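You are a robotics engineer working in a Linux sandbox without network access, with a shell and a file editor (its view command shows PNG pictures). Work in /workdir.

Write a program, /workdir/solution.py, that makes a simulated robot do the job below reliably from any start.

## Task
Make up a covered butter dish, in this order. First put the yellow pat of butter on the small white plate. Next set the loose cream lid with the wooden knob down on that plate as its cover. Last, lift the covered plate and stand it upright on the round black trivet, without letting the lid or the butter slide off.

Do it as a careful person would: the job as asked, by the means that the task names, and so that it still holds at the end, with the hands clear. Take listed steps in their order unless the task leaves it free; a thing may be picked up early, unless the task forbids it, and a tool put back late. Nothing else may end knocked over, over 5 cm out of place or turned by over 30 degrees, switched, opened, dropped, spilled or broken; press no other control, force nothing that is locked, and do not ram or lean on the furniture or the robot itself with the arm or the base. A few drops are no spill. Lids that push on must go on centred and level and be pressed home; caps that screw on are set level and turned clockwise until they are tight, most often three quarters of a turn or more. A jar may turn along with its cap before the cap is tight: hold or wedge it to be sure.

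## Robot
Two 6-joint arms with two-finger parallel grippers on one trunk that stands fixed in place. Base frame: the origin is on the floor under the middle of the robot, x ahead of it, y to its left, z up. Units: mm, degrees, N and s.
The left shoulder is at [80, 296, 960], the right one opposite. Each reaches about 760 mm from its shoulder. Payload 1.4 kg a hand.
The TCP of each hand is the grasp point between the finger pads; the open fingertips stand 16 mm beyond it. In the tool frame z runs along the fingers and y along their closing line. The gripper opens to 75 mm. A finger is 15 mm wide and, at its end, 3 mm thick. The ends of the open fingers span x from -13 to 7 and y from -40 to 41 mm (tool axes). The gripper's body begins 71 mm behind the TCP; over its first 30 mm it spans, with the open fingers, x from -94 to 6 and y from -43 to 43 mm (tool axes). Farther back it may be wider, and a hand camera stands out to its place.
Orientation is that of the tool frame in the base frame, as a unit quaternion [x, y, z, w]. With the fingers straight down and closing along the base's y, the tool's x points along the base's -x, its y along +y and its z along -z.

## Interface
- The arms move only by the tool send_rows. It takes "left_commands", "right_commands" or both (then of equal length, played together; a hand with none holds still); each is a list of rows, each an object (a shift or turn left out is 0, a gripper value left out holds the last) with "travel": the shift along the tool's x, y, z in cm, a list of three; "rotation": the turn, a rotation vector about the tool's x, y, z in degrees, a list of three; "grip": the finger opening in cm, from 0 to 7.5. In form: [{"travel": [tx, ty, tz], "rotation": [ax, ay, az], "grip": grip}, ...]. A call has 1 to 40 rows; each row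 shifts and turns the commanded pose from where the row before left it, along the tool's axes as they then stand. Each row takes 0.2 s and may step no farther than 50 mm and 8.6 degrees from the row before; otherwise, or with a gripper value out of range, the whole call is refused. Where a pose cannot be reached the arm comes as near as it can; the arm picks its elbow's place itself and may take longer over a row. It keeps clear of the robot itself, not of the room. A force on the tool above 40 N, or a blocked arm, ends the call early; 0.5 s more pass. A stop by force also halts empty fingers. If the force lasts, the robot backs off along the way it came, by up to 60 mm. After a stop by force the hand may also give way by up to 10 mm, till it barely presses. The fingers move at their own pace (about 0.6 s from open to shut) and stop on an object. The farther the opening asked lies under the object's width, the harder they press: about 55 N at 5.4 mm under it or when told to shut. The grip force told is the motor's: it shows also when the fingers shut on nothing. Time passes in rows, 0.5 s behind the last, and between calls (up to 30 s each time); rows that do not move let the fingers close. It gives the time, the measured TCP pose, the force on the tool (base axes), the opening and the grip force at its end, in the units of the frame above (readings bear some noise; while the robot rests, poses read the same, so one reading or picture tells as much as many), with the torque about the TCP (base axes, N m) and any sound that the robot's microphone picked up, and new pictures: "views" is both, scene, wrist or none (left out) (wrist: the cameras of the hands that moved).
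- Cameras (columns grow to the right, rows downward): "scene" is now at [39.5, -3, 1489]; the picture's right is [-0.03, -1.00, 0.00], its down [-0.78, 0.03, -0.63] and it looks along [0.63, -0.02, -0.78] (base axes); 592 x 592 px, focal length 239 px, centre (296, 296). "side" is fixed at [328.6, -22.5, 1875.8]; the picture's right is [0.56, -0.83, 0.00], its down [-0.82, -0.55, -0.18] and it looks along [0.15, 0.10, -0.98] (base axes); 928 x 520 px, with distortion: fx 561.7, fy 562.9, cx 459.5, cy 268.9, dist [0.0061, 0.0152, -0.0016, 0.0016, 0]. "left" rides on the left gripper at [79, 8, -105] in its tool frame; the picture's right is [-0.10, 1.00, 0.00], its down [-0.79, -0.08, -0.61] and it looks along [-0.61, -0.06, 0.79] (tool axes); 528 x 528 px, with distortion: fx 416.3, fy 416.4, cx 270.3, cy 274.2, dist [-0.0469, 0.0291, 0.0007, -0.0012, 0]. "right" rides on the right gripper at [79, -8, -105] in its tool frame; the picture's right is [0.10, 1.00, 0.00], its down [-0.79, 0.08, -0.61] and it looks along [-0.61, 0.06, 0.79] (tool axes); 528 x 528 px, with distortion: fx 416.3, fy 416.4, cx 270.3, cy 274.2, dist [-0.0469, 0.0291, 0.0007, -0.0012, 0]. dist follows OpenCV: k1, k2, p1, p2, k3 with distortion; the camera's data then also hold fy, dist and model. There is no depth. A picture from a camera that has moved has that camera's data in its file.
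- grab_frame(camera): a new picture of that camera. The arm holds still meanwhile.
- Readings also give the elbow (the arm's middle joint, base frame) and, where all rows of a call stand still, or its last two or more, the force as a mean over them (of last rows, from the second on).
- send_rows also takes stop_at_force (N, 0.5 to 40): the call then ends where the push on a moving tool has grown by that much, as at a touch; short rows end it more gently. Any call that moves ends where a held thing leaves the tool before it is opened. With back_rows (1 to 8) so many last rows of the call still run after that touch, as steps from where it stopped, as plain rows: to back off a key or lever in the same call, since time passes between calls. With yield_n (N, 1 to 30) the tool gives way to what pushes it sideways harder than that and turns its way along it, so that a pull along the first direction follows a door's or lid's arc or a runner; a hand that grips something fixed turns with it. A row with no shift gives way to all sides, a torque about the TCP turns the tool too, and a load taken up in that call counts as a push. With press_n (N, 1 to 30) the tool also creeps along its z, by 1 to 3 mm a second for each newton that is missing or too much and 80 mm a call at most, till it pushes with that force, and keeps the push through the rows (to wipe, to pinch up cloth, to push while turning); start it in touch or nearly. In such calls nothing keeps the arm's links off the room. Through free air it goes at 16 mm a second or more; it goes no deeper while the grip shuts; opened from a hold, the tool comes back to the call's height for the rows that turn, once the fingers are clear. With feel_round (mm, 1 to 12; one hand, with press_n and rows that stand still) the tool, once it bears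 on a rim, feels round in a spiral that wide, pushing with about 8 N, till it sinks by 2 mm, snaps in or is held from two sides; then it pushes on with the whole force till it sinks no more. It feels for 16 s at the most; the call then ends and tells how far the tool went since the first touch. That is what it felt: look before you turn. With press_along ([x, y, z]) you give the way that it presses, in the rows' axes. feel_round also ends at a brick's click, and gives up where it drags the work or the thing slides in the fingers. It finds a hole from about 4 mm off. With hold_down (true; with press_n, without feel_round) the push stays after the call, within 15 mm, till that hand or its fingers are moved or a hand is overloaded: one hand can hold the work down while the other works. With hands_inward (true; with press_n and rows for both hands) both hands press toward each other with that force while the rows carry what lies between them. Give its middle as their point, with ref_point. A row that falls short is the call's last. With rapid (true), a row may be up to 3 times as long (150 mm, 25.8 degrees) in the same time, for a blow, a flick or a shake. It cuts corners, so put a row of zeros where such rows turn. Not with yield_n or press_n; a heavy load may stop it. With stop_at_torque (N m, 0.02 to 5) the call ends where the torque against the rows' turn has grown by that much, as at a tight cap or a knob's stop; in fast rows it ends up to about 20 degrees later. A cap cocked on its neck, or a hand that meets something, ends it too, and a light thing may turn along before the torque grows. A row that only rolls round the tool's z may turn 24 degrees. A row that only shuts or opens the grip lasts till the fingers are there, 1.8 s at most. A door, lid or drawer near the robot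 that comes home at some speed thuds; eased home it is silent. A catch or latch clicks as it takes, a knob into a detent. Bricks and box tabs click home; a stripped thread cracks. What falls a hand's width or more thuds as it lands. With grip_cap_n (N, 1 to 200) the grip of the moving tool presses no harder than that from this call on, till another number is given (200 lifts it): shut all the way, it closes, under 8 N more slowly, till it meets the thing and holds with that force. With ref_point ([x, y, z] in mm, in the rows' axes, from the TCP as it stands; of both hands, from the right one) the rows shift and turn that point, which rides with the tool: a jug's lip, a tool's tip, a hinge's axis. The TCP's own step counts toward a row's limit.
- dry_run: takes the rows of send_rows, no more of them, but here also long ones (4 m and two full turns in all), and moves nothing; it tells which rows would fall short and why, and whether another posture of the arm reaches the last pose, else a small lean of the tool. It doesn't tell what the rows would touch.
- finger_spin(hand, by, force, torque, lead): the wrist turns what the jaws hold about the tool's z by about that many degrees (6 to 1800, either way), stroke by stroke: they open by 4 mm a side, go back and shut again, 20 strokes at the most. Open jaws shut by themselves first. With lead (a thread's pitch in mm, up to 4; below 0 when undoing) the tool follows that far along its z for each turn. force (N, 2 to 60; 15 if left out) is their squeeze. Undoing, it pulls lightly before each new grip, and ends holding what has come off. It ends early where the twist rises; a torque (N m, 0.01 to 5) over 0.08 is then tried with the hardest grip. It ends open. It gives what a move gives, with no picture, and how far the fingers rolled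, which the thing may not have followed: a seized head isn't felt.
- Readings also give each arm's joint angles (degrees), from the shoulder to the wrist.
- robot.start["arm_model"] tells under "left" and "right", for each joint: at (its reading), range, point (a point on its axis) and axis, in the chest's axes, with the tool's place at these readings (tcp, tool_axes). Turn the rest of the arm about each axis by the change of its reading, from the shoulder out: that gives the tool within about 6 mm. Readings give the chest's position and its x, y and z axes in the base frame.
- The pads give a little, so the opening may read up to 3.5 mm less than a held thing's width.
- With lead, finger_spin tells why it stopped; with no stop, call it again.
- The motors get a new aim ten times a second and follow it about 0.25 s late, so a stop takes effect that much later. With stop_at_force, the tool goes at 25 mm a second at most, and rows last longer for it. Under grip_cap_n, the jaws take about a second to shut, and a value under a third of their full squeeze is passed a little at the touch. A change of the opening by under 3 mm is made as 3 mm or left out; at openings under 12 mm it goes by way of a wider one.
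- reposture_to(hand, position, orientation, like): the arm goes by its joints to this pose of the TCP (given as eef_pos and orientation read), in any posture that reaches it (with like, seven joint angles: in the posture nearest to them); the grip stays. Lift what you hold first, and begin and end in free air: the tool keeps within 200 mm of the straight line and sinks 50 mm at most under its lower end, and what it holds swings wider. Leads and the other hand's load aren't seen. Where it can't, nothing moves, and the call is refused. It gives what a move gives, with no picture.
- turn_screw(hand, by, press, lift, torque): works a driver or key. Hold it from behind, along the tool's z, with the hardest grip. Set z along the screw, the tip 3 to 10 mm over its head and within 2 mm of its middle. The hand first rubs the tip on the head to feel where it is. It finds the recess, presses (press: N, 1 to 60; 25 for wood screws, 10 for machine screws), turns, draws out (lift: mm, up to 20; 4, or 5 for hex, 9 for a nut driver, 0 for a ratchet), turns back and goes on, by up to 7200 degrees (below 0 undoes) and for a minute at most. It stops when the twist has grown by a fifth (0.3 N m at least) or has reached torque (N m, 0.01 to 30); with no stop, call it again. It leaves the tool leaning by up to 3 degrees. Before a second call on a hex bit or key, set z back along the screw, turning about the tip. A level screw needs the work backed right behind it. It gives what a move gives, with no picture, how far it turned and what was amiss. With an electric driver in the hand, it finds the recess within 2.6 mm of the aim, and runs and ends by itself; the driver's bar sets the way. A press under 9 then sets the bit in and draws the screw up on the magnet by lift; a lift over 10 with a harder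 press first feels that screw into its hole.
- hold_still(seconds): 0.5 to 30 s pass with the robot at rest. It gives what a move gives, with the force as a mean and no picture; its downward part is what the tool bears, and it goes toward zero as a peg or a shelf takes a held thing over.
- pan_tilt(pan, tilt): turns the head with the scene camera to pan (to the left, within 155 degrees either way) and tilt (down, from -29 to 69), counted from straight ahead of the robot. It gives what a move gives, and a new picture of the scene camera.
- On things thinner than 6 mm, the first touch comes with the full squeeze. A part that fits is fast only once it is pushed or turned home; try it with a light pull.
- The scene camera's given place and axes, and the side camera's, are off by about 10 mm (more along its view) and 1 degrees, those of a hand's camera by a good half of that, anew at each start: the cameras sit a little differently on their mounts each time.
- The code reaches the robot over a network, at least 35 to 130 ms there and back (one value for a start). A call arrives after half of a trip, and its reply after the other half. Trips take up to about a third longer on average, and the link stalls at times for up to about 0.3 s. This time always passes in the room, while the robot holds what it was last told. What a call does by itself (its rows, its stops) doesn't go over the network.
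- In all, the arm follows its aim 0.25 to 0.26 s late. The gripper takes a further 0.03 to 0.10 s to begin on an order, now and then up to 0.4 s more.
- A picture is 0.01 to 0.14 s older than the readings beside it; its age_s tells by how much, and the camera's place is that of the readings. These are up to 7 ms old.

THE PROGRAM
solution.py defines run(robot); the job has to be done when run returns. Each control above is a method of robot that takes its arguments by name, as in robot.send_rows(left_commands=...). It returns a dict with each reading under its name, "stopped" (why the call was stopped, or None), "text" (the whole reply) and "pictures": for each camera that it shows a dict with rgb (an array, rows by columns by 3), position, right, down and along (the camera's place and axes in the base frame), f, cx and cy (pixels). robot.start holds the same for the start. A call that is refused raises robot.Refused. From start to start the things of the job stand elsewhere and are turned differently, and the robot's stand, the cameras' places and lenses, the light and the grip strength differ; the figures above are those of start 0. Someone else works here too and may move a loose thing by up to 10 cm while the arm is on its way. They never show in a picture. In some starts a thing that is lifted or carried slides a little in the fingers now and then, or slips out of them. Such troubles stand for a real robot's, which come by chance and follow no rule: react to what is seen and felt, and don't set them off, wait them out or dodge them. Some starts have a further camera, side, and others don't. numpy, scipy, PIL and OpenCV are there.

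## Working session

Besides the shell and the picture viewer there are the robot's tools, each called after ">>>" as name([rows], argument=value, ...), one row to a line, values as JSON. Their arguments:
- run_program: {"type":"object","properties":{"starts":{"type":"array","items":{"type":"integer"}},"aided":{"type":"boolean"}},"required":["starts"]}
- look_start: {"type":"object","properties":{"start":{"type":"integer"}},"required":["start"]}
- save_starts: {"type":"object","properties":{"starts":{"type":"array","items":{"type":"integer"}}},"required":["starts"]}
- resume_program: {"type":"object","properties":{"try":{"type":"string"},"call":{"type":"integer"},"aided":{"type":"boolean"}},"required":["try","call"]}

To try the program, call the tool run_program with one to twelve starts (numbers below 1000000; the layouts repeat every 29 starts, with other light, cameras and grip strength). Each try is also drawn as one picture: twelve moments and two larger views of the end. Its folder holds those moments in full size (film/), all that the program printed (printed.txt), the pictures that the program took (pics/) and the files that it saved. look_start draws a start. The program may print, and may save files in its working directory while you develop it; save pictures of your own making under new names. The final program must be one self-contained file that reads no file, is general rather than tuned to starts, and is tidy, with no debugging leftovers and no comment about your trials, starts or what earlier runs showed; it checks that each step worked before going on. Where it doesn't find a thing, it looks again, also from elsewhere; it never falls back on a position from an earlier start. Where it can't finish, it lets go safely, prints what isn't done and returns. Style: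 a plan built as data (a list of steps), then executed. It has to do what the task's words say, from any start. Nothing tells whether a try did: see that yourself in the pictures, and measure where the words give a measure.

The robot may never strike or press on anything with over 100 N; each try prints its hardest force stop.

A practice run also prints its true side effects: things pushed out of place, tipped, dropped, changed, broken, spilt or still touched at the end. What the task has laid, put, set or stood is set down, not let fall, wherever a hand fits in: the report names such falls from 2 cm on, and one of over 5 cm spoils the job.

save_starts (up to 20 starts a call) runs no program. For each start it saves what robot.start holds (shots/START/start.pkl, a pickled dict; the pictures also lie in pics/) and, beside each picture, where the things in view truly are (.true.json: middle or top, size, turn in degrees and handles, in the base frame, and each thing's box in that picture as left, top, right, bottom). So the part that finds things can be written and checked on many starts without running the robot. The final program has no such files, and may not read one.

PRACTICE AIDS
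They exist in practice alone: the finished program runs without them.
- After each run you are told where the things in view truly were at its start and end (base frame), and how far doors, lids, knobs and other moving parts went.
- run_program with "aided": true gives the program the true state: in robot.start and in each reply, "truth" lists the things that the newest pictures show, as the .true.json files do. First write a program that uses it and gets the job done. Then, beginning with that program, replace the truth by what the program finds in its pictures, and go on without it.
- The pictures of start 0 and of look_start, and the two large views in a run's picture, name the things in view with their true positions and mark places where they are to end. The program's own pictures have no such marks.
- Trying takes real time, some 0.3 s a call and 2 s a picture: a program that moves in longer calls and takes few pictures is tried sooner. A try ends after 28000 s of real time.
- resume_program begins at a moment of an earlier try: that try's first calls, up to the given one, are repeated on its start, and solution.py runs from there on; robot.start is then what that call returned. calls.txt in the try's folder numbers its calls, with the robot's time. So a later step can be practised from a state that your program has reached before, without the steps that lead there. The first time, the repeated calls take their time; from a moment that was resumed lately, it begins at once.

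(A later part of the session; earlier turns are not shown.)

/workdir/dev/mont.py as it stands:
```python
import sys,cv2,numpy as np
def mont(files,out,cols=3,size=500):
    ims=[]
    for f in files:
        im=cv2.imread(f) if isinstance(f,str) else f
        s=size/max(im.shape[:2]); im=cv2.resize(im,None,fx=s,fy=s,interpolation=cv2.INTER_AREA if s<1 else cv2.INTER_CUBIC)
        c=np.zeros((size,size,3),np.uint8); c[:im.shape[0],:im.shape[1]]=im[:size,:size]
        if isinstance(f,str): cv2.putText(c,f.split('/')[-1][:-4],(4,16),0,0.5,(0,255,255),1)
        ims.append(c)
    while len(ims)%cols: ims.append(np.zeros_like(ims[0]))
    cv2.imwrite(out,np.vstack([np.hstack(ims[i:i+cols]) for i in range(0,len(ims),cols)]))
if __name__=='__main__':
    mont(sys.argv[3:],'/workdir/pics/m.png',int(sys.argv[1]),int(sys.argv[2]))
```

```bash
cd /workdir/dev; cat src/f_job.py
```

```text
# ---------------------------------------------------------------- carrying it out

# Balls that hold the hand, in the tool frame: x, y, z and radius.
BODY = np.array([[86, 0, -114, 17], [-16, 22, -88, 22], [-16, -22, -88, 22], [-44, 0, -150, 45]])
TIPS = np.array([[0, 38, 8, 8], [0, -38, 8, 8], [-8, 44, -30, 16], [-8, -44, -30, 16]])
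LEAST_SCORE = {'trivet': 0.58, 'plate': 0.5, 'lid': 0.42, 'butter': 0.45}
SURVEYS = [(0, 48), (18, 52), (-18, 52)]


@dataclass
class Cargo:
    """What a hand holds."""
    arm: Arm
    step: Step
    shape: list
    hold: Pose      # of the thing in the tool frame
    origin: Pose    # where it was taken from
    riders: dict    # their poses in the thing's frame

    @property
    def pose(self):
        return self.arm.pose @ self.hold


class Job:
    def __init__(self, robot):
        self.chart = Chart()
        self.head = Head(robot, self.chart)
        self.arms = [Arm(robot, self.chart, side) for side in SIDES]
        self.cargo = self.overview = self.spare = None
        self.homes, self.covered = {}, False

    # Seeing

    def riders(self, name):
        """What stands on a thing, with its pose in that thing's frame."""
        return {other: self.chart.pose(name).inverse() @ self.chart.pose(other)
                for other, (support, within, _) in RESTS.items()
                if support == name == 'plate' and self.chart.gap(other, name) < within}

    def shape(self, name):
        """A thing's parts; a plate's include the lid on it."""
        lid = self.riders(name).get('lid')
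        return SHAPES[name] + [part._replace(cloud=lid.apply(part.cloud)) for part in (SHAPES['lid'] if lid else [])]

    def find(self, eye, view, name, shape, places=None):
        """The fit of a thing where it is charted, or else near the given places; None if there is none."""
        near, view.pose = places is None, eye.camera
        seeds = [self.chart.pose(name)] if near else [self.chart.resting(name, np.array(place)) for place in places]
        spread = self.chart.spread(eye, name if near else None, seeds[len(seeds) // 2].p)
        wander, tipping = (3, 4 if name in self.chart.askew else 1) if near else (35, 2)
        spread += np.diag([wander, wander, 3 * tipping, tipping, tipping, 12 if name == 'butter' else 0.1]) ** 2
        if name == 'butter':
            seeds = [seed @ upright([0, 0, 0], yaw) for seed in seeds for yaw in range(0, 180, 30)]
        for fit in view.search(shape, seeds, spread, *((4000, 6) if near else (40000, 20))):
            if fit.score > (0.42 if near else LEAST_SCORE[name]) and view.coloured_like(shape, fit.pose):
                return fit
        return None

    def sight(self, eye, view, name):
        """Find a charted thing again, though it may have been moved along with what stands on it."""
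        shape, riders = self.shape(name), self.riders(name)
        around = self.chart[name] + list(product((-80, 0, 80), repeat=2))
        fit = self.find(eye, view, name, shape) or self.find(eye, view, name, shape, around)
        if fit:
            before = self.chart[name].copy()
            self.chart.note(eye, name, fit)
            if norm(self.chart[name] - before) > 12:
                for rider, seat in riders.items():
                    self.chart.put(rider, self.chart.pose(name) @ seat, 4)
        return bool(fit)

    def watch(self, arm, name):
        if not self.sight(arm, arm.look(empty=True), name):
            raise Setback(f'the {name} is not where it was')

    def survey(self):
        """With the arms out of the way, find every thing anew."""
        for arm in self.arms:
            arm.park()
        places = [place for place in product(range(360, 880, 85), range(-595, 600, 85))
                  if min(norm(place - arm.kinematics.base[:2]) for arm in self.arms) < 820]
        missing = ['lid', 'butter', 'plate', 'trivet']
        for pan, tilt in SURVEYS:
            view, fits = self.head.look(pan, tilt), {}
            for name in ('lid', 'butter', 'plate', 'trivet'):
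                fits[name] = self.find(self.head, view, name, SHAPES[name], places)
                if not fits[name] and name in self.chart:
                    fits[name] = self.find(self.head, view, name, SHAPES[name])
                if fits[name]:
                    view.hide(fits[name].pose.apply(cloud(SHAPES[name])), 1)
            first = self.head.camera
            for name in SHAPES:
                if fits[name] and name in missing:
                    missing.remove(name)
                    pose = self.head.camera @ first.inverse() @ fits[name].pose
                    self.chart.note(self.head, name, fits[name]._replace(pose=pose))
                    self.homes.setdefault(name, self.chart[name].copy())
            self.overview, view.pose = view, self.head.camera
            if missing == ['butter'] and self.covered and self.chart.gap('lid', 'plate') < 45:
                self.chart.put('butter', self.chart.pose('plate'), 4)
                return
            if not missing or missing == ['trivet'] and self.chart.gap('plate', 'trivet') < 45:
                return
        raise Setback('cannot see the ' + ' and the '.join(missing))

    def other(self, arm):
        return self.arms[1 - self.arms.index(arm)]

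    def watch_cargo(self):
        """See how the thing sits in the fingers and where it is to go; tell whether that place was seen."""
        cargo = self.cargo
        arm, step = cargo.arm, cargo.step
        view = arm.look(empty=False)
        spread = np.diag([4., 4, 4, 4, 4, 12 if step.thing == 'butter' else 2]) ** 2
        fit = view.search(cargo.shape, [cargo.pose], spread)[0]
        if fit.score > 0.4:
            cargo.hold = arm.pose.inverse() @ fit.pose
        if not step.held[0] < arm.opening < step.held[1]:
            raise Setback(f'the {step.thing} is not in the fingers')
        if not step.onto:
            return True
        eye = self.other(arm) if step.watched else arm
        if step.watched:
            view = eye.look(empty=True)
            for *centre, radius in BODY:
                view.hide(arm.pose.apply(centre) + radius * unit(rounded_block((2, 2, 2), 1) - UP))
        view.hide(cargo.pose.apply(cloud(cargo.shape)))
        return self.sight(eye, view, step.onto)

    # Choosing poses

    def site(self, step):
        """Where the thing's base is to come."""
        if step.onto:
            return self.chart.pose(step.onto).p + RESTS[step.thing][2] * UP
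        return np.r_[self.spare, self.chart.counter]

    def free_spot(self, name):
        """A bare spot among the things' first places, as near as can be to both arms."""
        shares = np.array([s for s in product(range(7), repeat=len(self.homes)) if sum(s) == 6]) / 6
        spots = np.c_[shares @ list(self.homes.values()), np.full(len(shares), self.chart.counter)]
        radius, view = EXTENTS[name][0], self.overview
        disc = rings([(share * (radius + 10), 0) for share in (.3, .6, .8, 1)], 24)
        pixels = view.project(spots[:, None] + disc)
        colours, shown = view.sample(pixels), view.shows(pixels)
        odd = np.any(np.abs(colours - np.median(colours[shown], 0)) > [.45, .08, .06], -1) & shown
        costs = 3000 * odd.mean(1) + np.max([norm((spots - arm.kinematics.base)[:, :2]) for arm in self.arms], 0)
        for other in SHAPES:
            if other != name and other not in self.riders(name):
                gaps = norm(spots[:, :2] - self.chart[other]) - radius - EXTENTS[other][0]
                costs += 30 * np.maximum(30 - gaps, 0)
        return spots[costs.argmin(), :2]

    def clearance(self, tool, step):
        """The least gap between the hand and the counter or a thing that the step does not touch."""
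        gaps = [np.min(tool.apply(BODY[:, :3])[:, 2] - BODY[:, 3]) - self.chart.counter]
        for name in SHAPES:
            if name in self.chart and name not in (step.thing, *step.riders):
                touched = name == step.onto or self.chart.gap(name, step.onto) < 45
                balls = BODY if touched else np.r_[BODY, TIPS]
                x, y, z = (tool.apply(balls[:, :3]) - self.chart.pose(name).p).T
                radius, height = EXTENTS[name]
                gaps.append(np.min(np.maximum(np.hypot(x, y) - radius, z - height) - balls[:, 3]))
        return min(gaps)

    def strain(self, arm, step, tool):
        """The cost of working at a pose; it is infinite where the arm cannot."""
        margin = min(map(arm.margin, (tool, tool.raised(step.height))))
        if margin < 3:
            return np.inf
        return 0.012 * max(40 - margin, 0) ** 2 + 0.1 * max(18 - self.clearance(tool, step), 0) ** 2

    def landing(self, arm, step, hold):
        """The cost and the tool pose for setting a held thing down."""
        point = self.site(step)
        bearing = arm.kinematics.bearing(point)
        out, best = toward(bearing), (np.inf, None)
        for share, skew in product((0, .5, 1), (0, -15, 15, -30, 30, -45, 45)):
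            short, lean = share * np.array(step.leeway)
            R = turn(lean * np.cross(out, UP)) @ turn((bearing + skew - heading(hold.R[2])) * UP)
            tool, cost = Pose(point - short * out, R) @ hold.inverse(), 12 * share + 0.15 * abs(skew)
            if cost < best[0]:
                best = min(best, (cost + self.strain(arm, step, tool), tool), key=lambda choice: choice[0])
        return best

    def grasp(self, step, arms):
        """The arm and the tool pose that best serve both taking the thing and setting it down."""
        pose, best = self.chart.pose(step.thing), (np.inf, None, None)
        yaw = heading((pose.tipping().inverse() @ pose).R[:, 0])
        for arm in arms:
            for cost, grip in step.grips(yaw, arm.kinematics.bearing(pose.p), SIDES[arm.name]):
                tool = pose.tipping() @ grip
                cost += self.strain(arm, step, tool) + 0.1 * norm(tool.minus(arm.pose)[3:]) * (len(arms) == 1)
                if cost < best[0] and arm.margin(tool.backed(45)) > 0:
                    cost += self.landing(arm, step, tool.inverse() @ pose)[0]
                    best = min(best, (cost, arm, tool), key=lambda choice: choice[0])
        if best[1] is None:
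            raise Setback(f'no arm can reach far enough to {step.words}')
        return best[1:]

    # Handling

    def lookout(self, arm, tool):
        """A pose over and short of a grip, from which the hand camera sees the thing."""
        poses = [tool.backed(back).raised(up) for back, up in ((110, 15), (90, 25), (70, 35), (50, 45), (45, 20))]
        return next((pose for pose in poses if arm.margin(pose) > 3), tool.backed(45))

    def approach(self, arm, step, tool):
        """Bring the open fingers round a thing by eye; false where it has been moved meanwhile."""
        first = self.chart.pose(step.thing)

        def goal():
            pose = self.chart.pose(step.thing)
            yaw = (heading(pose.R[:, 0]) - heading(first.R[:, 0]) + 45) % 90 - 45
            return Pose(pose.p, turn(yaw * UP) @ first.R) @ first.inverse() @ tool

        for back in (45, 22, 0):
            arm.settle(goal().backed(back + 7), 5, 25 if back == 45 else 12, tries=1 if back == 45 else 2)
            arm.settle(goal().backed(back), 5 if back == 45 else 2)
            before = self.chart.pose(step.thing)
            self.watch(arm, step.thing)
            if apart(before, self.chart.pose(step.thing)) > 15:
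                return False
        arm.settle(goal(), 2.5, tries=3)
        return norm(goal().p - arm.pose.p) < 5

    def take(self, step):
        arm, tool = self.grasp(step, self.arms)
        if step.watched:
            self.other(arm).grip(75)
            self.other(arm).face(self.site(step))
        arm.grip(max(step.opening, 40))
        for _ in range(4):
            arm.move(self.lookout(arm, tool))
            before = self.chart.pose(step.thing)
            self.watch(arm, step.thing)
            tool = self.grasp(step, [arm])[1]
            if apart(before, self.chart.pose(step.thing)) < 30:
                arm.grip(step.opening)
                if self.approach(arm, step, tool):
                    break
                arm.move(arm.pose.backed(30), 12)
                tool = self.grasp(step, [arm])[1]
        else:
            raise Setback(f'cannot bring the fingers round the {step.thing}')
        pose = self.chart.pose(step.thing)
        self.cargo = Cargo(arm, step, self.shape(step.thing), arm.pose.inverse() @ pose, pose, self.riders(step.thing))
        for name in (step.thing, *self.cargo.riders):
            self.chart.forget(name)
        arm.grip(0, step.squeeze)
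        if not step.held[0] < arm.opening < step.held[1]:
            raise Setback(f'the fingers missed the {step.thing}')
        arm.load = step.mass, self.cargo.hold.p

    def carry(self, step):
        cargo = self.cargo
        arm = cargo.arm
        height = max(self.chart.counter + step.height, cargo.origin.p[2] + 15)

        def aloft(tool):
            return tool.raised(height - (tool @ cargo.hold).p[2])

        def landing():
            tool = self.landing(arm, step, cargo.hold)[1]
            if tool is None:
                raise Setback(f'the {step.onto} is out of reach')
            return tool

        arm.settle(aloft(arm.pose), 4, step.pace / 2, tries=3)
        for _ in range(12):
            seen = self.watch_cargo()
            goal = aloft(landing())
            left = apart(goal, arm.pose)
            if left < 8:
                break
            arm.move(arm.between(arm.pose, goal, 1 / np.ceil(left / 130)), step.pace)
        if not seen:
            raise Setback(f'the {step.onto} is not where it was')
        arm.settle(landing().raised(11), 2.5, 6)
        self.watch_cargo()
        arm.settle(landing().raised(6), 2, 4, tries=3)
        goal, arm.load = landing().raised(-1), arm.EMPTY
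        arm.move(goal, 3)

    def release(self):
        cargo, self.cargo = self.cargo, None
        arm, step, pose = cargo.arm, cargo.step, cargo.pose
        arm.grip(min(arm.opening + 16, step.opening))
        self.chart.put(step.thing, pose, 5)
        for name, seat in cargo.riders.items():
            self.chart.put(name, pose @ seat, 5)
        tool = arm.pose
        arm.move(tool.backed(35), 8)
        arm.move(self.lookout(arm, tool), 20)
        self.sight(arm, arm.look(empty=True), step.thing)

    def recover(self):
        """After a setback: put back what is still held, and open the fingers."""
        cargo = self.cargo
        if cargo:
            arm, step = cargo.arm, cargo.step
            arm.send([{}] * 6)
            if step.held[0] < arm.opening < step.held[1]:
                self.spare = cargo.origin.p[:2]
                cargo.step = ASIDE[step.thing]
                self.carry(cargo.step)
                self.release()
            else:
                self.cargo, arm.load = None, arm.EMPTY
                arm.grip(step.opening)
                arm.move(arm.pose.backed(35), 12)

    # The course of the job

    def done(self, step):
        return self.chart.gap(step.thing, step.onto) < step.within and step.thing not in self.chart.askew

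    def prepare(self, step):
        """The step itself, or the setting aside of something that has to come first."""
        options = [step, ASIDE[step.thing], ASIDE['plate']]
        on_plate = self.chart.gap('lid', 'plate')
        if on_plate < 135 and (step.thing == 'butter' or step.thing == 'lid' and on_plate > 20):
            options = [ASIDE['lid'], ASIDE['plate']]
        for option in options:
            self.spare = None if option.onto else self.free_spot(option.thing)
            try:
                self.grasp(option, self.arms)
                return option
            except Setback:
                continue
        raise Setback(f'no arm can reach far enough to {step.words}')

    def execute(self, plan, rounds=12):
        left = plan
        for _ in range(rounds):
            try:
                self.recover()
                self.survey()
                left = [step for step in plan if not self.done(step)]
                if not left:
                    print('The covered butter dish stands on the trivet.')
                    return
                step = self.prepare(left[0])
                self.take(step)
                self.covered = self.covered or step is PLAN[1]
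                self.carry(step)
                self.release()
            except Setback as setback:
                print('Setback:', setback)
        print('Not done:', '; '.join(step.words for step in left))


def run(robot):
    Job(robot).execute(PLAN)
```

```bash
cd /workdir/dev; cat src/z_debug.py build.sh brief.sh show.py lib.py
```

```text
# ---- development harness
import builtins, pickle, time, traceback
_OUT = open('out.txt', 'w')
_LOG = []
_T = {}
np.set_printoptions(precision=1, suppress=True, linewidth=200)
def _p(*a): builtins.print(*a, file=_OUT, flush=True)
def _truth(name):
    try:
        if name == 'butter': return np.array(_T['butter pat']['centre']) - [0, 0, 11]
        if name == 'trivet':
            t = _T['trivet']; return np.array(t['top']) - [0, 0, 18] if 'top' in t else np.array(t['centre']) - [0, 0, 9]
        t = _T['side plate' if name == 'plate' else name]
        return np.array(t['centre']) - [0, 0, 10 if name == 'plate' else 22]
    except KeyError: return None
class _Robot:
    def __init__(s, r): s._r, s.start, s.Refused, s.n, s.pic = r, r.start, r.Refused, 0, None
    def __getattr__(s, k):
        def f(**kw):
            rep = getattr(s._r, k)(**kw); s.n += 1
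            d = {a: b for a, b in dict(rep).items() if a != 'text'}
            _LOG.append(('call', s.n, k, kw, d))
            if rep.get('truth') and rep.get('pictures'):
                _T.clear(); _T.update({x['name']: x for x in rep['truth']})
            odd = [(a, b) for a, b in d.items() if 'reach' in a or 'sound' in a or (a == 'stopped' and b)]
            if odd: _p(s.n, '   !!', odd)
            s.last = rep if 'left_eef_pos' in rep else getattr(s, 'last', None)
            return rep
        return f
def _wrap(cls, name):
    def deco(fn):
        orig = getattr(cls, name)
        setattr(cls, name, lambda self, *a, **k: fn(orig, self, *a, **k))
    return deco
@_wrap(Arm, 'move')
def _(orig, self, goal, *a, **k):
    d = goal.p - self.pose.p
    try: orig(self, goal, *a, **k)
    finally:
        r = _R.last; h = self.name; Z = turn(-self.kinematics.bearing(goal.p) * UP); e = self.pose.minus(goal)
        _p(_R.n, ' move', h[0], goal.p.round().astype(int), 'by', (Z @ d).round().astype(int), 'err', Z @ e[:3], f'{norm(e[3:]):.1f}', 'F', Z @ r[h + '_ft_force'], 'w', self.opening, f'm{self.margin(goal):.0f}')
@_wrap(Arm, 'grip')
def _(orig, self, *a, **k):
    orig(self, *a, **k); _p(_R.n, ' grip', a, self.opening, _R.last[self.name + '_gripper_force'], 't', _R.last['time_s'])
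def _name(shape): return [n for n in SHAPES if SHAPES[n][0] is shape[0]][0]
@_wrap(View, 'search')
def _(orig, self, shape, seeds, spread, *a, **k):
    fits = orig(self, shape, seeds, spread, *a, **k); name = _name(shape)
    _LOG.append(('search', _R.n, name, tuple(self.pose), [(tuple(f.pose), f.score) for f in fits[:3]], np.packbits(self.hidden), [tuple(x) for x in seeds], spread, [p.cloud for p in shape]))
    t = _truth(name); f = fits[0]
    _p(_R.n, '   fit', name, len(seeds), f'{f.score:.2f}', '' if self.coloured_like(shape, f.pose) else 'COLOUR ' + str([(100 * self.tint(p, f.pose)).round() for p in shape]), f.pose.p, f'tilt {f.pose.tilt():.1f}', '' if t is None else f'-true {f.pose.p - t}')
    return fits
@_wrap(Chart, 'note')
def _(orig, self, eye, name, fit):
    before = self.pose(name).p if name in self else None
    orig(self, eye, name, fit); t = _truth(name)
    _p(_R.n, '   note', name, f'{fit.score:.2f}', self.pose(name).p, 'ASKEW' if name in self.askew else '', '' if before is None else f'inn {fit.pose.p - before} {fit.pose.tilt():.1f}', '' if t is None else f'-true {self.pose(name).p - t}', 'err', self[eye.name])
for _n in ('take', 'carry', 'release', 'survey'):
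    def _mk(n):
        @_wrap(Job, n)
        def _(orig, self, *a, **k):
            _p(_R.n, '==', n, [getattr(x, 'words', '') for x in a]); return orig(self, *a, **k)
    _mk(_n)
@_wrap(Job, 'grasp')
def _(orig, self, step, arms, *a, **k):
    t = time.process_time(); out = orig(self, step, arms, *a, **k); arm, tool = out[:2]
    _p(_R.n, '  grasp', arm.name, tool.p, f'lean {180 - tool.tilt():.0f} skew {wrap(heading(tool.R[:, 2]) - arm.kinematics.bearing(tool.p)):.0f} m{arm.margin(tool):.0f} clear {self.clearance(tool, step):.0f} cpu {time.process_time() - t:.1f}')
    return out
@_wrap(Job, 'watch_cargo')
def _(orig, self, *a, **k):
    out = orig(self, *a, **k); c = self.cargo; t = _truth(c.step.thing); tt = _T.get({'plate': 'side plate'}.get(c.step.thing, c.step.thing), {}).get('tilt')
    _p(_R.n, '   hold', c.hold.p, 'up', c.hold.R[:, 2] * 57.3, 'at', c.pose.p, f'tilt {c.pose.tilt():.1f} ({tt})', '' if t is None else f'-true {c.pose.p - t}', out)
    return out
_run = run
def print(*a): _p('PRINT', *a); builtins.print(*a)
def run(robot):
    global _R
    _R = _Robot(robot)
    try: _run(_R)
    except Exception: _p(traceback.format_exc()); builtins.print('EXC', traceback.format_exc().splitlines()[-1])
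    finally: pickle.dump({'start': robot.start, 'log': _LOG}, open('log.pkl', 'wb'))
#!/bin/bash
cd /workdir/dev/src
if [ "$1" = final ]; then cat [a-y]_*.py > /workdir/solution.py; else cat [a-z]_*.py > /workdir/solution.py; fi
python -m py_compile /workdir/solution.py && rm -rf /workdir/__pycache__; wc -l /workdir/solution.py
#!/bin/bash
# usage: brief.sh run pattern
sed 's/  */ /g; s/\[ /[/g; s/ \]/]/g; s/ err \[[^]]*\]$//' /workdir/runs/$1/out.txt | grep -E "$2" | cut -c1-${3:-170}
from lib import *
from mont import mont
def load(run):
    L=pickle.load(open(glob.glob(f'/workdir/runs/{run}/log.pkl')[0],'rb'))
    return L['start'],{e[1]:e for e in L['log'] if e[0]=='call'},[e for e in L['log'] if e[0]=='search']
def frame(calls,searches,n,overlay=True,s=1):
    pic=list(calls[n][4]['pictures'].values())[0]; im=pic['rgb']
    for e in searches:
        if e[1]==n and overlay:
            v=View(pic,Pose(*e[3])); pose,sc=e[4][0]
            im=draw(v,im,[(shape_of(e),Pose(*pose),(0,200,0) if sc>0.42 else (0,0,255))])[...,::-1]
    im=im[...,::-1].copy()
    if calls[n][2]=='pan_tilt': im=cv2.resize(im[150:400,170:420],(528,528),interpolation=cv2.INTER_CUBIC)
    cv2.putText(im,str(n)+' '+' '.join(f'{e[2][0]}{e[4][0][1]:.2f}' for e in searches if e[1]==n),(4,18),0,.6,(0,255,255),2)
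    return im
if __name__=='__main__':
    ims=[]
    for a in sys.argv[3:]:
        if '_' in a: st,calls,searches=load(a); continue
        ims.append(frame(calls,searches,int(a.rstrip('r')),not a.endswith('r')))
    mont(ims,'/workdir/pics/m.png',int(sys.argv[1]),int(sys.argv[2]))
import glob,pickle,time,json,os,sys
SRC=''.join(open(f).read() for f in sorted(glob.glob('/workdir/dev/src/[a-y]_*.py')))
exec(SRC)
np.set_printoptions(precision=2,suppress=True,linewidth=170)
def readpose(r,h): return Pose(np.array(r[h+'_eef_pos'],float),Rotation.from_quat(r[h+'_orientation']).as_matrix())
def true_pose(T,name):
    try:
        if name=='butter':
            b=T['butter pat']; k=np.array(b['corners']); e=[k[1]-k[0]+k[2]-k[3],k[2]-k[1]+k[3]-k[0]]
            return upright(np.array(b['centre'])-[0,0,11],heading(max(e,key=lambda x:norm(x[:2]))))
        if name=='trivet':
            t=T['trivet']; return upright(np.array(t['top'])-[0,0,18] if 'top' in t else np.array(t['centre'])-[0,0,9])
        t=T['side plate' if name=='plate' else name]
        return upright(np.array(t['centre'])-[0,0,10 if name=='plate' else 22])
    except KeyError: return None
def shape_of(e):
    parts=SHAPES[e[2]]+SHAPES['lid']
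    return [p._replace(cloud=c) for p,c in zip(parts,e[8])] if len(e)>8 else SHAPES[e[2]]
def draw(v,rgb,items,s=1):
    im=cv2.resize(rgb[...,::-1].copy(),None,fx=s,fy=s,interpolation=cv2.INTER_CUBIC)
    for name,pose,col in items:
        for part,pts,_ in v.outlines(name,pose):
            for p in v.project(pose.apply(pts)):
                if np.abs(p).max()<3000: cv2.circle(im,tuple(((p+.5)*s-.5).round().astype(int)),1,col,-1)
    return im
def shots():
    for d in sorted(glob.glob('/workdir/shots/*'),key=lambda d:int(d.split('/')[-1])):
        st=pickle.load(open(d+'/start.pkl','rb')); T={}
        for f in glob.glob(d+'/pics/*.true.json'):
            j=json.load(open(f)); j=j if isinstance(j,list) else [v for v in j.values() if isinstance(v,list)][0]
            T.update({x['name']:x for x in j})
        yield d.split('/')[-1],st,T
```

```bash
cd /workdir/dev; ./brief.sh 009_start5 'fit|note|==|PRINT|hold|!!' 150 | head -120
```

```text
0 == survey []
2 fit lid 96 0.89 [533.1 367.9 893.6] tilt 0.3 -true [10.1 -2.1 -16.4]
2 fit butter 576 0.80 [636.1 12. 887.6] tilt 1.1 -true [19.1 -8. -22.4]
2 fit plate 96 0.91 [434.8 178.7 901.8] tilt 0.6 -true [2.8 -7.3 -8.2]
2 fit trivet 96 0.91 [781.3 157.7 910.1] tilt 0.1 -true [-12.7 -10.3 0.1]
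2 note trivet 0.91 [781.2 158.2 910.] -true [-12.8 -9.8 0.]
2 note plate 0.91 [431.7 176.6 908.9] -true [-0.3 -9.4 -1.1]
2 note lid 0.89 [523.2 361. 908.1] -true [0.2 -9. -1.9]
2 note butter 0.80 [620.2 10.9 908.] -true [3.2 -9.1 -2.]
2 == take ['put the butter on the plate']
5 fit butter 6 0.68 [617.2 19.2 914.9] tilt 1.1 -true [0.2 -0.8 4.9]
5 note butter 0.68 [614.5 15.6 908.6] inn [-3. 8.3 6.9] 1.1 -true [-2.5 -4.4 -1.4]
9 fit butter 6 0.71 [613.9 13.2 908.1] tilt 0.3 -true [-3.1 -6.8 -1.9]
9 note butter 0.71 [614.4 14.4 909.1] inn [-0.6 -2.4 -0.5] 0.3 -true [-2.6 -5.6 -0.9]
16 fit butter 6 0.72 [615.3 16.2 910.2] tilt 0.2 -true [-1.7 -3.8 0.2]
16 note butter 0.72 [615.6 14.8 909.2] inn [0.9 1.8 1.2] 0.2 -true [-1.4 -5.2 -0.8]
24 fit butter 6 0.63 [614.2 13.3 909.5] tilt 0.6 -true [-2.8 -6.7 -0.5]
24 note butter 0.63 [614.4 14.7 909.] inn [-1.4 -1.5 0.3] 0.6 -true [-2.6 -5.3 -1.]
26 == carry ['put the butter on the plate']
30 fit butter 1 0.79 [613.4 16. 940.] tilt 0.4 -true [-3.6 -5. -2.]
30 fit plate 1 0.00 [427.7 180.7 909.] tilt 0.0 -true [-4.3 -5.3 -1.]
30 fit plate 9 0.01 [511. 98.1 909.3] tilt 0.0 -true [79. -87.9 -0.7]
30 hold [9.7 0.3 17.2] up [-42.5 0.2 -38.4] at [613.4 16. 940.] tilt 0.4 (None) -true [-3.6 -5. -2.] False
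32 fit butter 1 0.72 [526.2 107.3 935.4] tilt 0.9 -true [-1.8 -1.7 -1.6]
32 fit plate 1 0.03 [427.5 180.7 908.8] tilt 0.0 -true [-4.5 -5.3 -1.2]
32 fit plate 9 0.37 COLOUR [array([37., -5., -3.], dtype=float32)] [570.6 135.7 917.7] tilt 1.0 -true [138.6 -50.3 7.7]
32 hold [9.7 1. 17.3] up [-42.6 -0.2 -38.3] at [526.2 107.3 935.4] tilt 0.9 (None) -true [-1.8 -1.7 -1.6] False
34 fit butter 1 0.68 [427.3 180.1 944.4] tilt 0.7 -true [-1.7 -0.9 -0.6]
34 fit plate 1 0.61 [429. 185.4 908.5] tilt 0.8 -true [-3. -0.6 -1.5]
34 note plate 0.61 [430.6 188.4 908.1] inn [1.2 4.7 -0.5] 0.8 -true [-1.4 2.4 -1.9]
34 hold [10. 1.2 16.8] up [-42.3 -0.3 -38.7] at [429. 182.8 943.9] tilt 0.7 (None) -true [-0. 1.8 -1.1] True
37 fit butter 1 0.66 [430. 188.6 924.2] tilt 1.6 -true [-1. 0.6 -1.8]
37 fit plate 1 0.60 [429.7 186.8 908.2] tilt 0.3 -true [-2.3 0.8 -1.8]
37 note plate 0.60 [430.1 187.1 908.7] inn [-0.9 -1.6 0.1] 0.3 -true [-1.9 1.1 -1.3]
37 hold [10.2 0.8 16.9] up [-43.2 -0.2 -37.6] at [430.1 188.7 924.7] tilt 1.5 (None) -true [-0.9 0.7 -1.3] True
39 == release []
43 fit butter 6 0.54 [433.2 186.5 914.7] tilt 0.1 -true [2.2 -0.5 -1.3]
43 note butter 0.54 [432.1 187. 914.9] inn [3.2 -1.3 0.1] 0.1 -true [1.1 0. -1.1]
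43 == survey []
45 fit lid 96 0.88 [526.3 375.9 903.9] tilt 0.5 -true [3.3 5.9 -6.1]
45 fit butter 576 0.74 [433.4 191.4 907.2] tilt 0.3 -true [2.4 4.4 -8.8]
45 fit plate 96 0.92 [428.3 187. 911.] tilt 0.8 -true [-3.7 1. 1.]
45 fit trivet 96 0.91 [778.6 167.3 915.8] tilt 0.3 -true [-15.4 -0.7 5.8]
45 note trivet 0.91 [786.5 168.7 908.9] inn [-8.8 -1.7 7.] 0.3 -true [-7.5 0.7 -1.1]
45 note plate 0.92 [429.8 187.3 909.1] inn [-0.8 -0.2 1.4] 0.8 -true [-2.2 1.3 -0.9]
45 note lid 0.88 [521.7 372.1 908.9] inn [5.3 4. -6.4] 0.5 -true [-1.3 2.1 -1.1]
45 note butter 0.74 [429.5 188. 916.7] inn [1.7 4.3 -8.4] 0.2 -true [-1.5 1. 0.7]
45 == take ['cover the plate with the lid']
48 fit lid 1 0.86 [522.1 372.8 907.2] tilt 0.5 -true [-0.9 2.8 -2.8]
48 note lid 0.86 [521.4 371.7 910.3] inn [-0.8 1.5 -3.5] 0.5 -true [-1.6 1.7 0.3]
52 fit lid 1 0.85 [520.3 371. 910.2] tilt 0.3 -true [-2.7 1. 0.2]
52 note lid 0.85 [520.6 371.1 910.7] inn [-1.1 -0.7 -0.1] 0.3 -true [-2.4 1.1 0.7]
57 fit lid 1 0.84 [521.7 373.1 911.5] tilt 0.4 -true [-1.3 3.1 1.5]
57 note lid 0.84 [520.7 372.3 910.3] inn [1.1 2.1 0.7] 0.4 -true [-2.3 2.3 0.3]
61 fit lid 1 0.81 [520.7 373.1 910.5] tilt 0.3 -true [-2.3 3.1 0.5]
61 note lid 0.81 [520.2 372.7 910.2] inn [0. 0.8 0.2] 0.3 -true [-2.8 2.7 0.2]
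62 == carry ['cover the plate with the lid']
64 fit lid 1 0.77 [520.6 373. 950.3] tilt 0.2 -true [-3.4 2. 0.3]
64 fit plate 1 0.00 [429.2 186.7 910.2] tilt 0.0 -true [-2.8 0.7 0.2]
64 fit plate 9 0.32 COLOUR [array([10., 0., 0.], dtype=float32)] [591.9 293.8 916.2] tilt 1.5 -true [159.9 107.8 6.2]
64 hold [15.4 0.2 43.2] up [-23.9 -0.1 -52.1] at [520.6 373. 950.3] tilt 0.2 (0) -true [-3.4 2. 0.3] False
66 fit lid 1 0.74 [486.2 272.1 946.5] tilt 0.7 -true [-1.8 -0.9 0.5]
66 fit plate 1 0.08 [427.8 185.7 909.8] tilt 0.2 -true [-4.2 -0.3 -0.2]
66 fit plate 9 0.26 COLOUR [array([-1., 0., 0.], dtype=float32)] [614.2 194.1 914.4] tilt 1.1 -true [182.2 8.1 4.4]
66 hold [15.4 0.1 43.2] up [-23.7 -0.3 -52.2] at [486.2 272.1 946.5] tilt 0.7 (1) -true [-1.8 -0.9 0.5] False
68 fit lid 1 0.76 [428.6 185.7 951.] tilt 0.1 -true [-1.4 -2.3 1.]
68 fit plate 1 0.67 [429. 184.8 911.3] tilt 0.4 -true [-3. -1.2 1.3]
68 note plate 0.67 [428.7 186.4 910.2] inn [-0.2 -2. 1.1] 0.4 -true [-3.3 0.4 0.2]
68 hold [15.5 0.2 43.1] up [-23.9 -0.3 -52.1] at [428.3 187.2 950.] tilt 0.1 (0) -true [-1.7 -0.8 -0.] True
72 fit lid 1 0.82 [429. 186.2 935.7] tilt 0.4 -true [-2. -0.8 0.7]
72 fit plate 1 0.81 COLOUR [array([-58., 10., 4.], dtype=float32)] [428.6 186.1 910.2] tilt 0.6 -true [-3.4 0.1 0.2]
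72 fit plate 9 0.82 COLOUR [array([-58., 10., 4.], dtype=float32)] [428.5 186.1 910.2] tilt 0.7 -true [-3.5 0.1 0.2]
72 hold [15.5 0.3 43.] up [-23.7 -0.5 -52.2] at [429. 186.2 935.7] tilt 0.4 (0) -true [-2. -0.8 0.7] False
74 == release []
78 fit lid 1 0.87 [426.8 187. 923.] tilt 0.2 -true [-2.2 1. -1.]
78 note lid 0.87 [427. 187. 923.1] inn [-0.6 0.1 -0.3] 0.2 -true [-2. 1. -0.9]
78 == survey []
80 fit lid 96 0.88 [435.1 189.8 913.2] tilt 1.3 -true [6.1 3.8 -9.8]
80 fit butter 576 0.58 COLOUR [array([-14., 5., 11.], dtype=float32)] [509.7 636.7 913.9] tilt 0.2 -true [78.7 449.7 -2.1]
80 fit butter 6 0.00 [427.6 187.6 916.1] tilt 0.0 -true [-3.4 0.6 0.1]
80 fit plate 96 0.90 [429.5 187.2 908.5] tilt 0.3 -true [-2.5 1.2 -1.5]
80 fit trivet 96 0.91 [778.5 167.3 915.9] tilt 0.3 -true [-15.5 -0.7 5.9]
80 note trivet 0.91 [785.2 168.8 910.2] inn [-7.2 -1.6 5.7] 0.3 -true [-8.8 0.8 0.2]
80 note plate 0.90 [428.5 186.5 910.2] inn [0.9 1. -1.9] 0.3 -true [-3.5 0.5 0.2]
80 note lid 0.88 [428. 186.7 922.6] inn [8.3 2.6 -10.] 1.2 -true [-1. 0.7 -0.4]
80 == take ['stand the covered plate on the trivet']
85 fit plate 1 0.46 [426.9 184.3 906.3] tilt 0.7 -true [-5.1 -1.7 -3.7]
85 note plate 0.46 [428.3 186.2 908.8] inn [-1.5 -2.3 -3.3] 0.7 -true [-3.7 0.2 -1.2]
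89 fit plate 1 0.51 [429.3 186.2 911.3] tilt 0.5 -true [-2.7 0.2 1.3]
89 note plate 0.51 [428.4 186.1 908.8] inn [1. -0. 2.5] 0.5 -true [-3.6 0.1 -1.2]
95 fit plate 1 0.47 [428.3 185.8 910.] tilt 0.5 -true [-3.7 -0.2 -0.]
95 note plate 0.47 [428.2 186. 908.9] inn [-0.1 -0.3 1.2] 0.5 -true [-3.8 -0. -1.1]
98 fit plate 1 0.49 [428.9 185.6 909.] tilt 0.7 -true [-3.1 -0.4 -1.]
98 note plate 0.49 [428.3 185.8 908.3] inn [0.6 -0.4 0.1] 0.7 -true [-3.7 -0.2 -1.7]
99 == carry ['stand the covered plate on the trivet']
101 fit plate 1 0.55 [430. 186.3 942.2] tilt 2.6 -true [-2. 1.3 -4.8]
102 fit trivet 1 0.89 [794.5 161.4 918.6] tilt 2.4 -true [0.5 -6.6 8.6]
102 note trivet 0.89 [785.9 167.7 908.3] inn [8.5 -6.8 10.3] 2.4 -true [-8.1 -0.3 -1.7]
102 hold [-1.5 -25. 80.4] up [1.9 -47.7 -31.8] at [429.9 186.1 942.1] tilt 2.6 (1) -true [-2.1 1.1 -4.9] True
104 fit plate 1 0.50 [545. 169.1 938.3] tilt 1.0 -true [-3. 1.1 -6.7]
105 fit trivet 1 0.90 [785.4 167.5 908.3] tilt 0.2 -true [-8.6 -0.5 -1.7]
105 note trivet 0.90 [785.8 167.6 908.2] inn [-0.4 -0.2 0.] 0.2 -true [-8.2 -0.4 -1.8]
105 hold [-1.1 -24.6 79.9] up [1.6 -47.9 -31.4] at [545. 169. 938.3] tilt 1.0 (1) -true [-3. 1. -6.7] True
107 fit plate 1 0.48 [661.7 162.2 939.] tilt 2.5 -true [-6.3 4.2 -10.]
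108 fit trivet 1 0.87 [785.8 167.7 908.4] tilt 0.3 -true [-8.2 -0.3 -1.6]
108 note trivet 0.87 [785.8 167.5 908.2] inn [0. 0.1 0.2] 0.3 -true [-8.2 -0.5 -1.8]
108 hold [-0.7 -21.8 77.2] up [1.8 -49.3 -29.2] at [661.6 162.1 938.9] tilt 2.5 (1) -true [-6.4 4.1 -10.1] True
110 fit plate 1 0.49 [788.5 168.2 941.4] tilt 1.8 -true [-3.5 6.2 -9.6]
111 fit trivet 1 0.86 [785.6 167.7 908.] tilt 0.1 -true [-8.4 -0.3 -2.]
111 note trivet 0.86 [785.7 167.5 908.2] inn [-0.2 0.2 -0.2] 0.1 -true [-8.3 -0.5 -1.8]
111 hold [-1.1 -23.8 79.2] up [1.5 -48.2 -30.9] at [788.5 168.2 941.3] tilt 1.8 (2) -true [-3.5 6.2 -9.7] True
113 fit plate 1 0.46 [782.1 166.8 938.] tilt 2.1 -true [-8.9 3.8 -9.]
114 fit trivet 1 0.85 [785.7 167.6 908.2] tilt 0.2 -true [-8.3 -0.4 -1.8]
114 note trivet 0.85 [785.6 167.4 908.2] inn [-0. 0.1 -0.] 0.2 -true [-8.4 -0.6 -1.8]
114 hold [1.1 -21.5 76.] up [0.4 -49.2 -29.3] at [782.1 166.8 938.] tilt 2.1 (1) -true [-8.9 3.8 -9.] True
116 == release []
120 fit plate 1 0.53 [786.9 169.4 920.4] tilt 0.2 -true [-3.1 4.4 -7.6]
120 note plate 0.53 [786. 167. 926.2] inn [2. 3.7 -5.7] 0.2 -true [-4. 2. -1.8]
120 == survey []
123 fit lid 96 0.81 [788.9 163.5 938.1] tilt 0.2 -true [0.9 -0.5 -3.9]
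```

```bash
cd /workdir/dev; ls /workdir/runs; ./brief.sh 009_start5 '==|PRINT|!!' 150 | head -70; cat /workdir/runs/009_start5/printed.txt | head -30
```

```text
002_start0
003_start0
004_start0
004_start1
004_start2
004_start4
004_start5
004_start8
005_start1
006_start0
007_start0
008_start0
009_start2
009_start5
009_start8
0 == survey []
2 == take ['put the butter on the plate']
26 == carry ['put the butter on the plate']
39 == release []
43 == survey []
45 == take ['cover the plate with the lid']
62 == carry ['cover the plate with the lid']
74 == release []
78 == survey []
80 == take ['stand the covered plate on the trivet']
99 == carry ['stand the covered plate on the trivet']
116 == release []
120 == survey []
123 == take ['set the plate aside']
139 == carry ['set the plate aside']
155 == release []
159 == survey []
162 == take ['set the lid aside']
180 == carry ['set the lid aside']
191 == release []
195 == survey []
197 == take ['cover the plate with the lid']
211 == carry ['cover the plate with the lid']
PRINT Setback: the plate is not where it was
218 == carry ['set the lid aside']
228 == release []
232 == survey []
234 == take ['cover the plate with the lid']
250 == carry ['cover the plate with the lid']
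PRINT Setback: the plate is not where it was
257 == carry ['set the lid aside']
268 == release []
272 == survey []
274 == take ['cover the plate with the lid']
290 == carry ['cover the plate with the lid']
PRINT Setback: the plate is not where it was
297 == carry ['set the lid aside']
307 == release []
311 == survey []
313 == take ['cover the plate with the lid']
327 == carry ['cover the plate with the lid']
PRINT Setback: the plate is not where it was
334 == carry ['set the lid aside']
345 == release []
349 == survey []
351 == take ['cover the plate with the lid']
366 == carry ['cover the plate with the lid']
PRINT Setback: the plate is not where it was
373 == carry ['set the lid aside']
385 == release []
389 == survey []
391 == take ['cover the plate with the lid']
407 == carry ['cover the plate with the lid']
PRINT Setback: the plate is not where it was
414 == carry ['set the lid aside']
424 == release []
428 == survey []
430 == take ['cover the plate with the lid']
445 == carry ['cover the plate with the lid']
PRINT Setback: the plate is not where it was
PRINT Not done: cover the plate with the lid; stand the covered plate on the trivet
Setback: the plate is not where it was
Setback: the plate is not where it was
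Setback: the plate is not where it was
Setback: the plate is not where it was
Setback: the plate is not where it was
Setback: the plate is not where it was
Setback: the plate is not where it was
Not done: cover the plate with the lid; stand the covered plate on the trivet
```

```bash
cd /workdir/dev; ./brief.sh 009_start5 '^(12[0-9]|21[0-9]) +(fit|note|==|PRINT|hold|!!)' 170; echo; ./brief.sh 009_start8 '==|PRINT|!!|ASKEW' 150 | head -40
```

```text
120 fit plate 1 0.53 [786.9 169.4 920.4] tilt 0.2 -true [-3.1 4.4 -7.6]
120 note plate 0.53 [786. 167. 926.2] inn [2. 3.7 -5.7] 0.2 -true [-4. 2. -1.8]
120 == survey []
123 fit lid 96 0.81 [788.9 163.5 938.1] tilt 0.2 -true [0.9 -0.5 -3.9]
123 fit butter 576 0.57 [845.4 603.3 912.1] tilt 0.3 -true [55.4 438.3 -21.9]
123 fit plate 96 0.86 [798.1 166.2 915.1] tilt 0.3 -true [8.1 1.2 -12.9]
123 fit trivet 96 0.89 [777.5 165.2 914.3] tilt 1.0 -true [-16.5 -2.8 4.3]
123 note trivet 0.89 [785.6 166.7 908.3] inn [-7.7 -1.2 6.1] 1.0 -true [-8.4 -1.3 -1.7]
123 note plate 0.86 [785. 165.1 926.2] inn [12.3 -0.8 -11.6] 0.3 -true [-5. 0.1 -1.8]
123 note lid 0.81 [788. 165.3 939.2] inn [3.9 -1.5 -0.3] 0.3 -true [-0. 1.3 -2.8]
123 note butter 0.57 [849.7 609.8 908.2] inn [59.1 439. -19.8] 0.3 -true [59.7 444.8 -25.8]
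123 == take ['set the plate aside']
126 fit plate 1 0.72 [784.8 165. 926.1] tilt 0.6 -true [-5.2 -0. -1.9]
126 note plate 0.72 [783.9 165.4 926.3] inn [0.1 -0.5 -0.1] 0.6 -true [-6.1 0.4 -1.7]
210 fit lid 1 0.48 [618.7 11.5 908.2] tilt 0.1 -true [-1.3 0.5 -1.8]
210 note lid 0.48 [618.7 11.5 908.5] inn [-0.2 -0.2 -0.2] 0.1 -true [-1.3 0.5 -1.5]
211 == carry ['cover the plate with the lid']
213 fit lid 1 0.50 [619.8 12.5 951.7] tilt 0.1 -true [-0.2 0.5 -1.3]
213 fit plate 1 0.00 [465.1 147.3 908.5] tilt 0.0 -true [-4.9 1.3 -1.5]
213 fit plate 9 0.15 COLOUR [array([-7., 1., 0.], dtype=float32)] [649.6 88.8 911.1] tilt 0.9 -true [179.6 -57.2 1.1]
213 hold [32.4 0.1 29.4] up [-47. 0. -32.8] at [619.8 12.5 951.7] tilt 0.1 (0) -true [-0.2 0.5 -1.3] False
215 fit lid 1 0.52 [546.7 85.1 937.4] tilt 1.9 -true [-2.3 0.1 0.4]
215 fit plate 1 0.03 [465.8 147.9 910.8] tilt 0.3 -true [-4.2 1.9 0.8]
215 fit plate 9 0.48 COLOUR [array([19., -1., 0.], dtype=float32)] [617.2 256.2 920.9] tilt 0.7 -true [147.2 110.2 10.9]
215 hold [32.6 0. 29.2] up [-47.1 0.3 -32.6] at [546.7 85.1 937.4] tilt 1.9 (2) -true [-2.3 0.1 0.4] False
217 fit lid 1 0.50 [461.7 148.3 951.] tilt 0.4 -true [-1.3 0.3 2.]
217 fit plate 1 0.11 [467.1 147.1 911.] tilt 0.3 -true [-2.9 1.1 1.]
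217 fit plate 9 0.26 [601.6 210.8 918.5] tilt 1.1 -true [131.6 64.8 8.5]
217 hold [32.5 -0. 29.2] up [-47. 0.1 -32.7] at [461.7 148.3 951.] tilt 0.4 (0) -true [-1.3 0.3 2.] False
218 == carry ['set the lid aside']
219 fit lid 1 0.49 [461.8 148.3 951.] tilt 0.3 -true [-1.2 0.3 2.]
219 hold [32.5 -0. 29.2] up [-47.1 0.2 -32.7] at [461.8 148.3 951.] tilt 0.3 (0) -true [-1.2 0.3 2.] True

0 == survey []
5 == take ['put the butter on the plate']
21 == carry ['put the butter on the plate']
33 == release []
37 == survey []
39 == take ['cover the plate with the lid']
54 == carry ['cover the plate with the lid']
68 == release []
72 == survey []
74 == take ['set the lid aside']
88 == carry ['set the lid aside']
102 == release []
106 == survey []
108 == take ['cover the plate with the lid']
124 == carry ['cover the plate with the lid']
136 == release []
140 == survey []
142 == take ['set the lid aside']
159 == carry ['set the lid aside']
170 == release []
174 == survey []
176 == take ['cover the plate with the lid']
193 == carry ['cover the plate with the lid']
206 == release []
210 == survey []
212 == take ['set the lid aside']
226 == carry ['set the lid aside']
236 == release []
240 == survey []
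242 == take ['cover the plate with the lid']
262 == carry ['cover the plate with the lid']
275 == release []
279 == survey []
281 == take ['set the lid aside']
295 == carry ['set the lid aside']
305 == release []
309 == survey []
311 == take ['cover the plate with the lid']
327 == carry ['cover the plate with the lid']
339 == release []
```

```bash
cd /workdir/dev; ./brief.sh 009_start8 '^(7[2-4]|14[0-2]|[0-5]) +(fit|note|==|PRINT|hold|!!)' 170; echo; ./brief.sh 009_start2 '==|PRINT|!!|ASKEW' 150 | head -70
```

```text
0 == survey []
5 fit lid 96 0.64 [575.3 10.9 909.3] tilt 0.8 -true [7.3 -9.1 -0.7]
5 fit butter 576 0.72 [548.4 -377.5 896.1] tilt 0.5 -true [11.4 -16.5 -13.9]
5 fit plate 96 0.90 [494.8 -188.7 914.6] tilt 0.6 -true [-4.2 -5.7 4.6]
5 fit trivet 96 0.89 [760.3 -142. 918.7] tilt 0.9 -true [-9.7 -7. 8.7]
5 note trivet 0.89 [757.3 -143.9 910.9] -true [-12.7 -8.9 0.9]
5 note plate 0.90 [492.8 -191.7 911.2] -true [-6.2 -8.7 1.2]
5 note lid 0.64 [567.1 8.6 910.6] -true [-0.9 -11.4 0.6]
5 note butter 0.72 [532. -369.7 910.5] -true [-5. -8.7 0.5]
5 == take ['put the butter on the plate']
72 fit lid 1 0.83 [500.9 -183.8 920.2] tilt 0.5 -true [4.9 1.2 -2.8]
72 note lid 0.83 [500.5 -183.6 919.6] inn [0.9 -0.5 0.3] 0.5 -true [4.5 1.4 -3.4]
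72 == survey []
74 fit lid 96 0.71 [502.1 -186.9 918.5] tilt 0.5 -true [5.1 -1.9 -5.5]
74 fit butter 576 0.48 [873. 400.4 906.5] tilt 0.1 -true [375. 583.4 -9.5]
74 fit plate 96 0.89 [499.6 -182.6 907.1] tilt 0.7 -true [0.6 0.4 -2.9]
74 fit trivet 96 0.89 [764. -132.9 910.8] tilt 0.6 -true [-6. 2.1 0.8]
74 note trivet 0.89 [768.3 -133.7 906.6] inn [-4.9 0.9 4.1] 0.6 -true [-1.7 1.3 -3.4]
74 note plate 0.89 [500.1 -182.9 906.6] inn [-0.4 0.4 0.2] 0.7 -true [1.1 0.1 -3.4]
74 note lid 0.71 [500.8 -185.1 919.6] inn [1.9 -3.5 -1.3] 0.5 -true [3.8 -0.1 -4.4]
74 note butter 0.48 [870.5 400.2 906.6] inn [373.9 583.5 -7.8] 0.1 -true [372.5 583.2 -9.4]
74 == take ['set the lid aside']
140 fit lid 1 0.83 [500.9 -181. 919.7] tilt 0.3 -true [4.9 2. -3.3]
140 note lid 0.83 [500.6 -181.1 919.6] inn [0. 0.2 0.1] 0.3 -true [4.6 1.9 -3.4]
140 == survey []
142 fit lid 96 0.73 [503.2 -183.5 917.8] tilt 0.6 -true [7.2 -0.5 -5.2]
142 fit butter 576 0.50 COLOUR [array([-30., 12., 9.], dtype=float32)] [870.6 406.9 906.8] tilt 0.3 -true [370.6 588.9 -9.2]
142 fit plate 96 0.89 [500. -181.1 907.8] tilt 0.6 -true [1. 1.9 -2.2]
142 fit trivet 96 0.89 [764.5 -130.8 910.6] tilt 0.5 -true [-5.5 4.2 0.6]
142 note trivet 0.89 [769. -131.7 906.6] inn [-4.8 1. 4.] 0.5 -true [-1. 3.3 -3.4]
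142 note plate 0.89 [501.2 -181.9 906.6] inn [-1.5 1.2 1.] 0.6 -true [2.2 1.1 -3.4]
142 note lid 0.73 [501.3 -182.3 919.5] inn [3. -2.9 -1.9] 0.6 -true [5.3 0.7 -3.5]
142 note butter 0.48 [915.1 222.3 906.5] inn [414.3 402.4 -5.2] 0.2 -true [415.1 404.3 -9.5]
142 == take ['set the lid aside']

0 == survey []
5 == take ['put the butter on the plate']
24 == carry ['put the butter on the plate']
39 == release []
43 == survey []
45 == take ['cover the plate with the lid']
60 == carry ['cover the plate with the lid']
61 !! [('stopped', 'stopped in row 8 (left hand): the held thing left the tool; the commanded pose is now the measured one')]
PRINT Setback: the left arm was stopped: stopped in row 8 (left hand): the held thing left the tool; the commanded pose is now the measured one
64 == survey []
66 == take ['cover the plate with the lid']
80 == carry ['cover the plate with the lid']
90 == release []
94 == survey []
96 == take ['set the lid aside']
110 == carry ['set the lid aside']
122 == release []
126 == survey []
128 == take ['cover the plate with the lid']
142 == carry ['cover the plate with the lid']
PRINT Setback: the plate is not where it was
149 == carry ['set the lid aside']
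160 == release []
164 == survey []
166 == take ['cover the plate with the lid']
180 == carry ['cover the plate with the lid']
PRINT Setback: the plate is not where it was
187 == carry ['set the lid aside']
198 == release []
202 == survey []
204 == take ['cover the plate with the lid']
220 == carry ['cover the plate with the lid']
PRINT Setback: the plate is not where it was
227 == carry ['set the lid aside']
237 == release []
241 == survey []
243 == take ['cover the plate with the lid']
258 == carry ['cover the plate with the lid']
PRINT Setback: the plate is not where it was
265 == carry ['set the lid aside']
276 == release []
280 == survey []
282 == take ['cover the plate with the lid']
298 == carry ['cover the plate with the lid']
299 !! [('stopped', 'stopped in row 8 (left hand): the held thing left the tool; the commanded pose is now the measured one')]
PRINT Setback: the left arm was stopped: stopped in row 8 (left hand): the held thing left the tool; the commanded pose is now the measured one
302 == survey []
304 == take ['cover the plate with the lid']
320 == carry ['cover the plate with the lid']
PRINT Setback: the plate is not where it was
327 == carry ['set the lid aside']
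340 == release []
344 == survey []
346 == take ['cover the plate with the lid']
363 == carry ['cover the plate with the lid']
374 == release []
378 == survey []
380 == take ['stand the covered plate on the trivet']
397 == carry ['stand the covered plate on the trivet']
414 == release []
PRINT Not done: stand the covered plate on the trivet
```

```bash
cd /workdir/dev; python show.py 3 480 009_start5 123 217 72 009_start8 74 66r 5
```

```text
Traceback (most recent call last):
  File "/workdir/dev/show.py", line 20, in <module>
    ims.append(frame(calls,searches,int(a.rstrip('r')),not a.endswith('r')))
               ~~~~~^^^^^^^^^^^^^^^^^^^^^^^^^^^^^^^^^^^^^^^^^^^^^^^^^^^^^^^
  File "/workdir/dev/show.py", line 7, in frame
    pic=list(calls[n][4]['pictures'].values())[0]; im=pic['rgb']
        ~~~~~~~~~~~~~~~~~~~~~~~~~~~~~~~~~~~~~~^^^
IndexError: list index out of range
```

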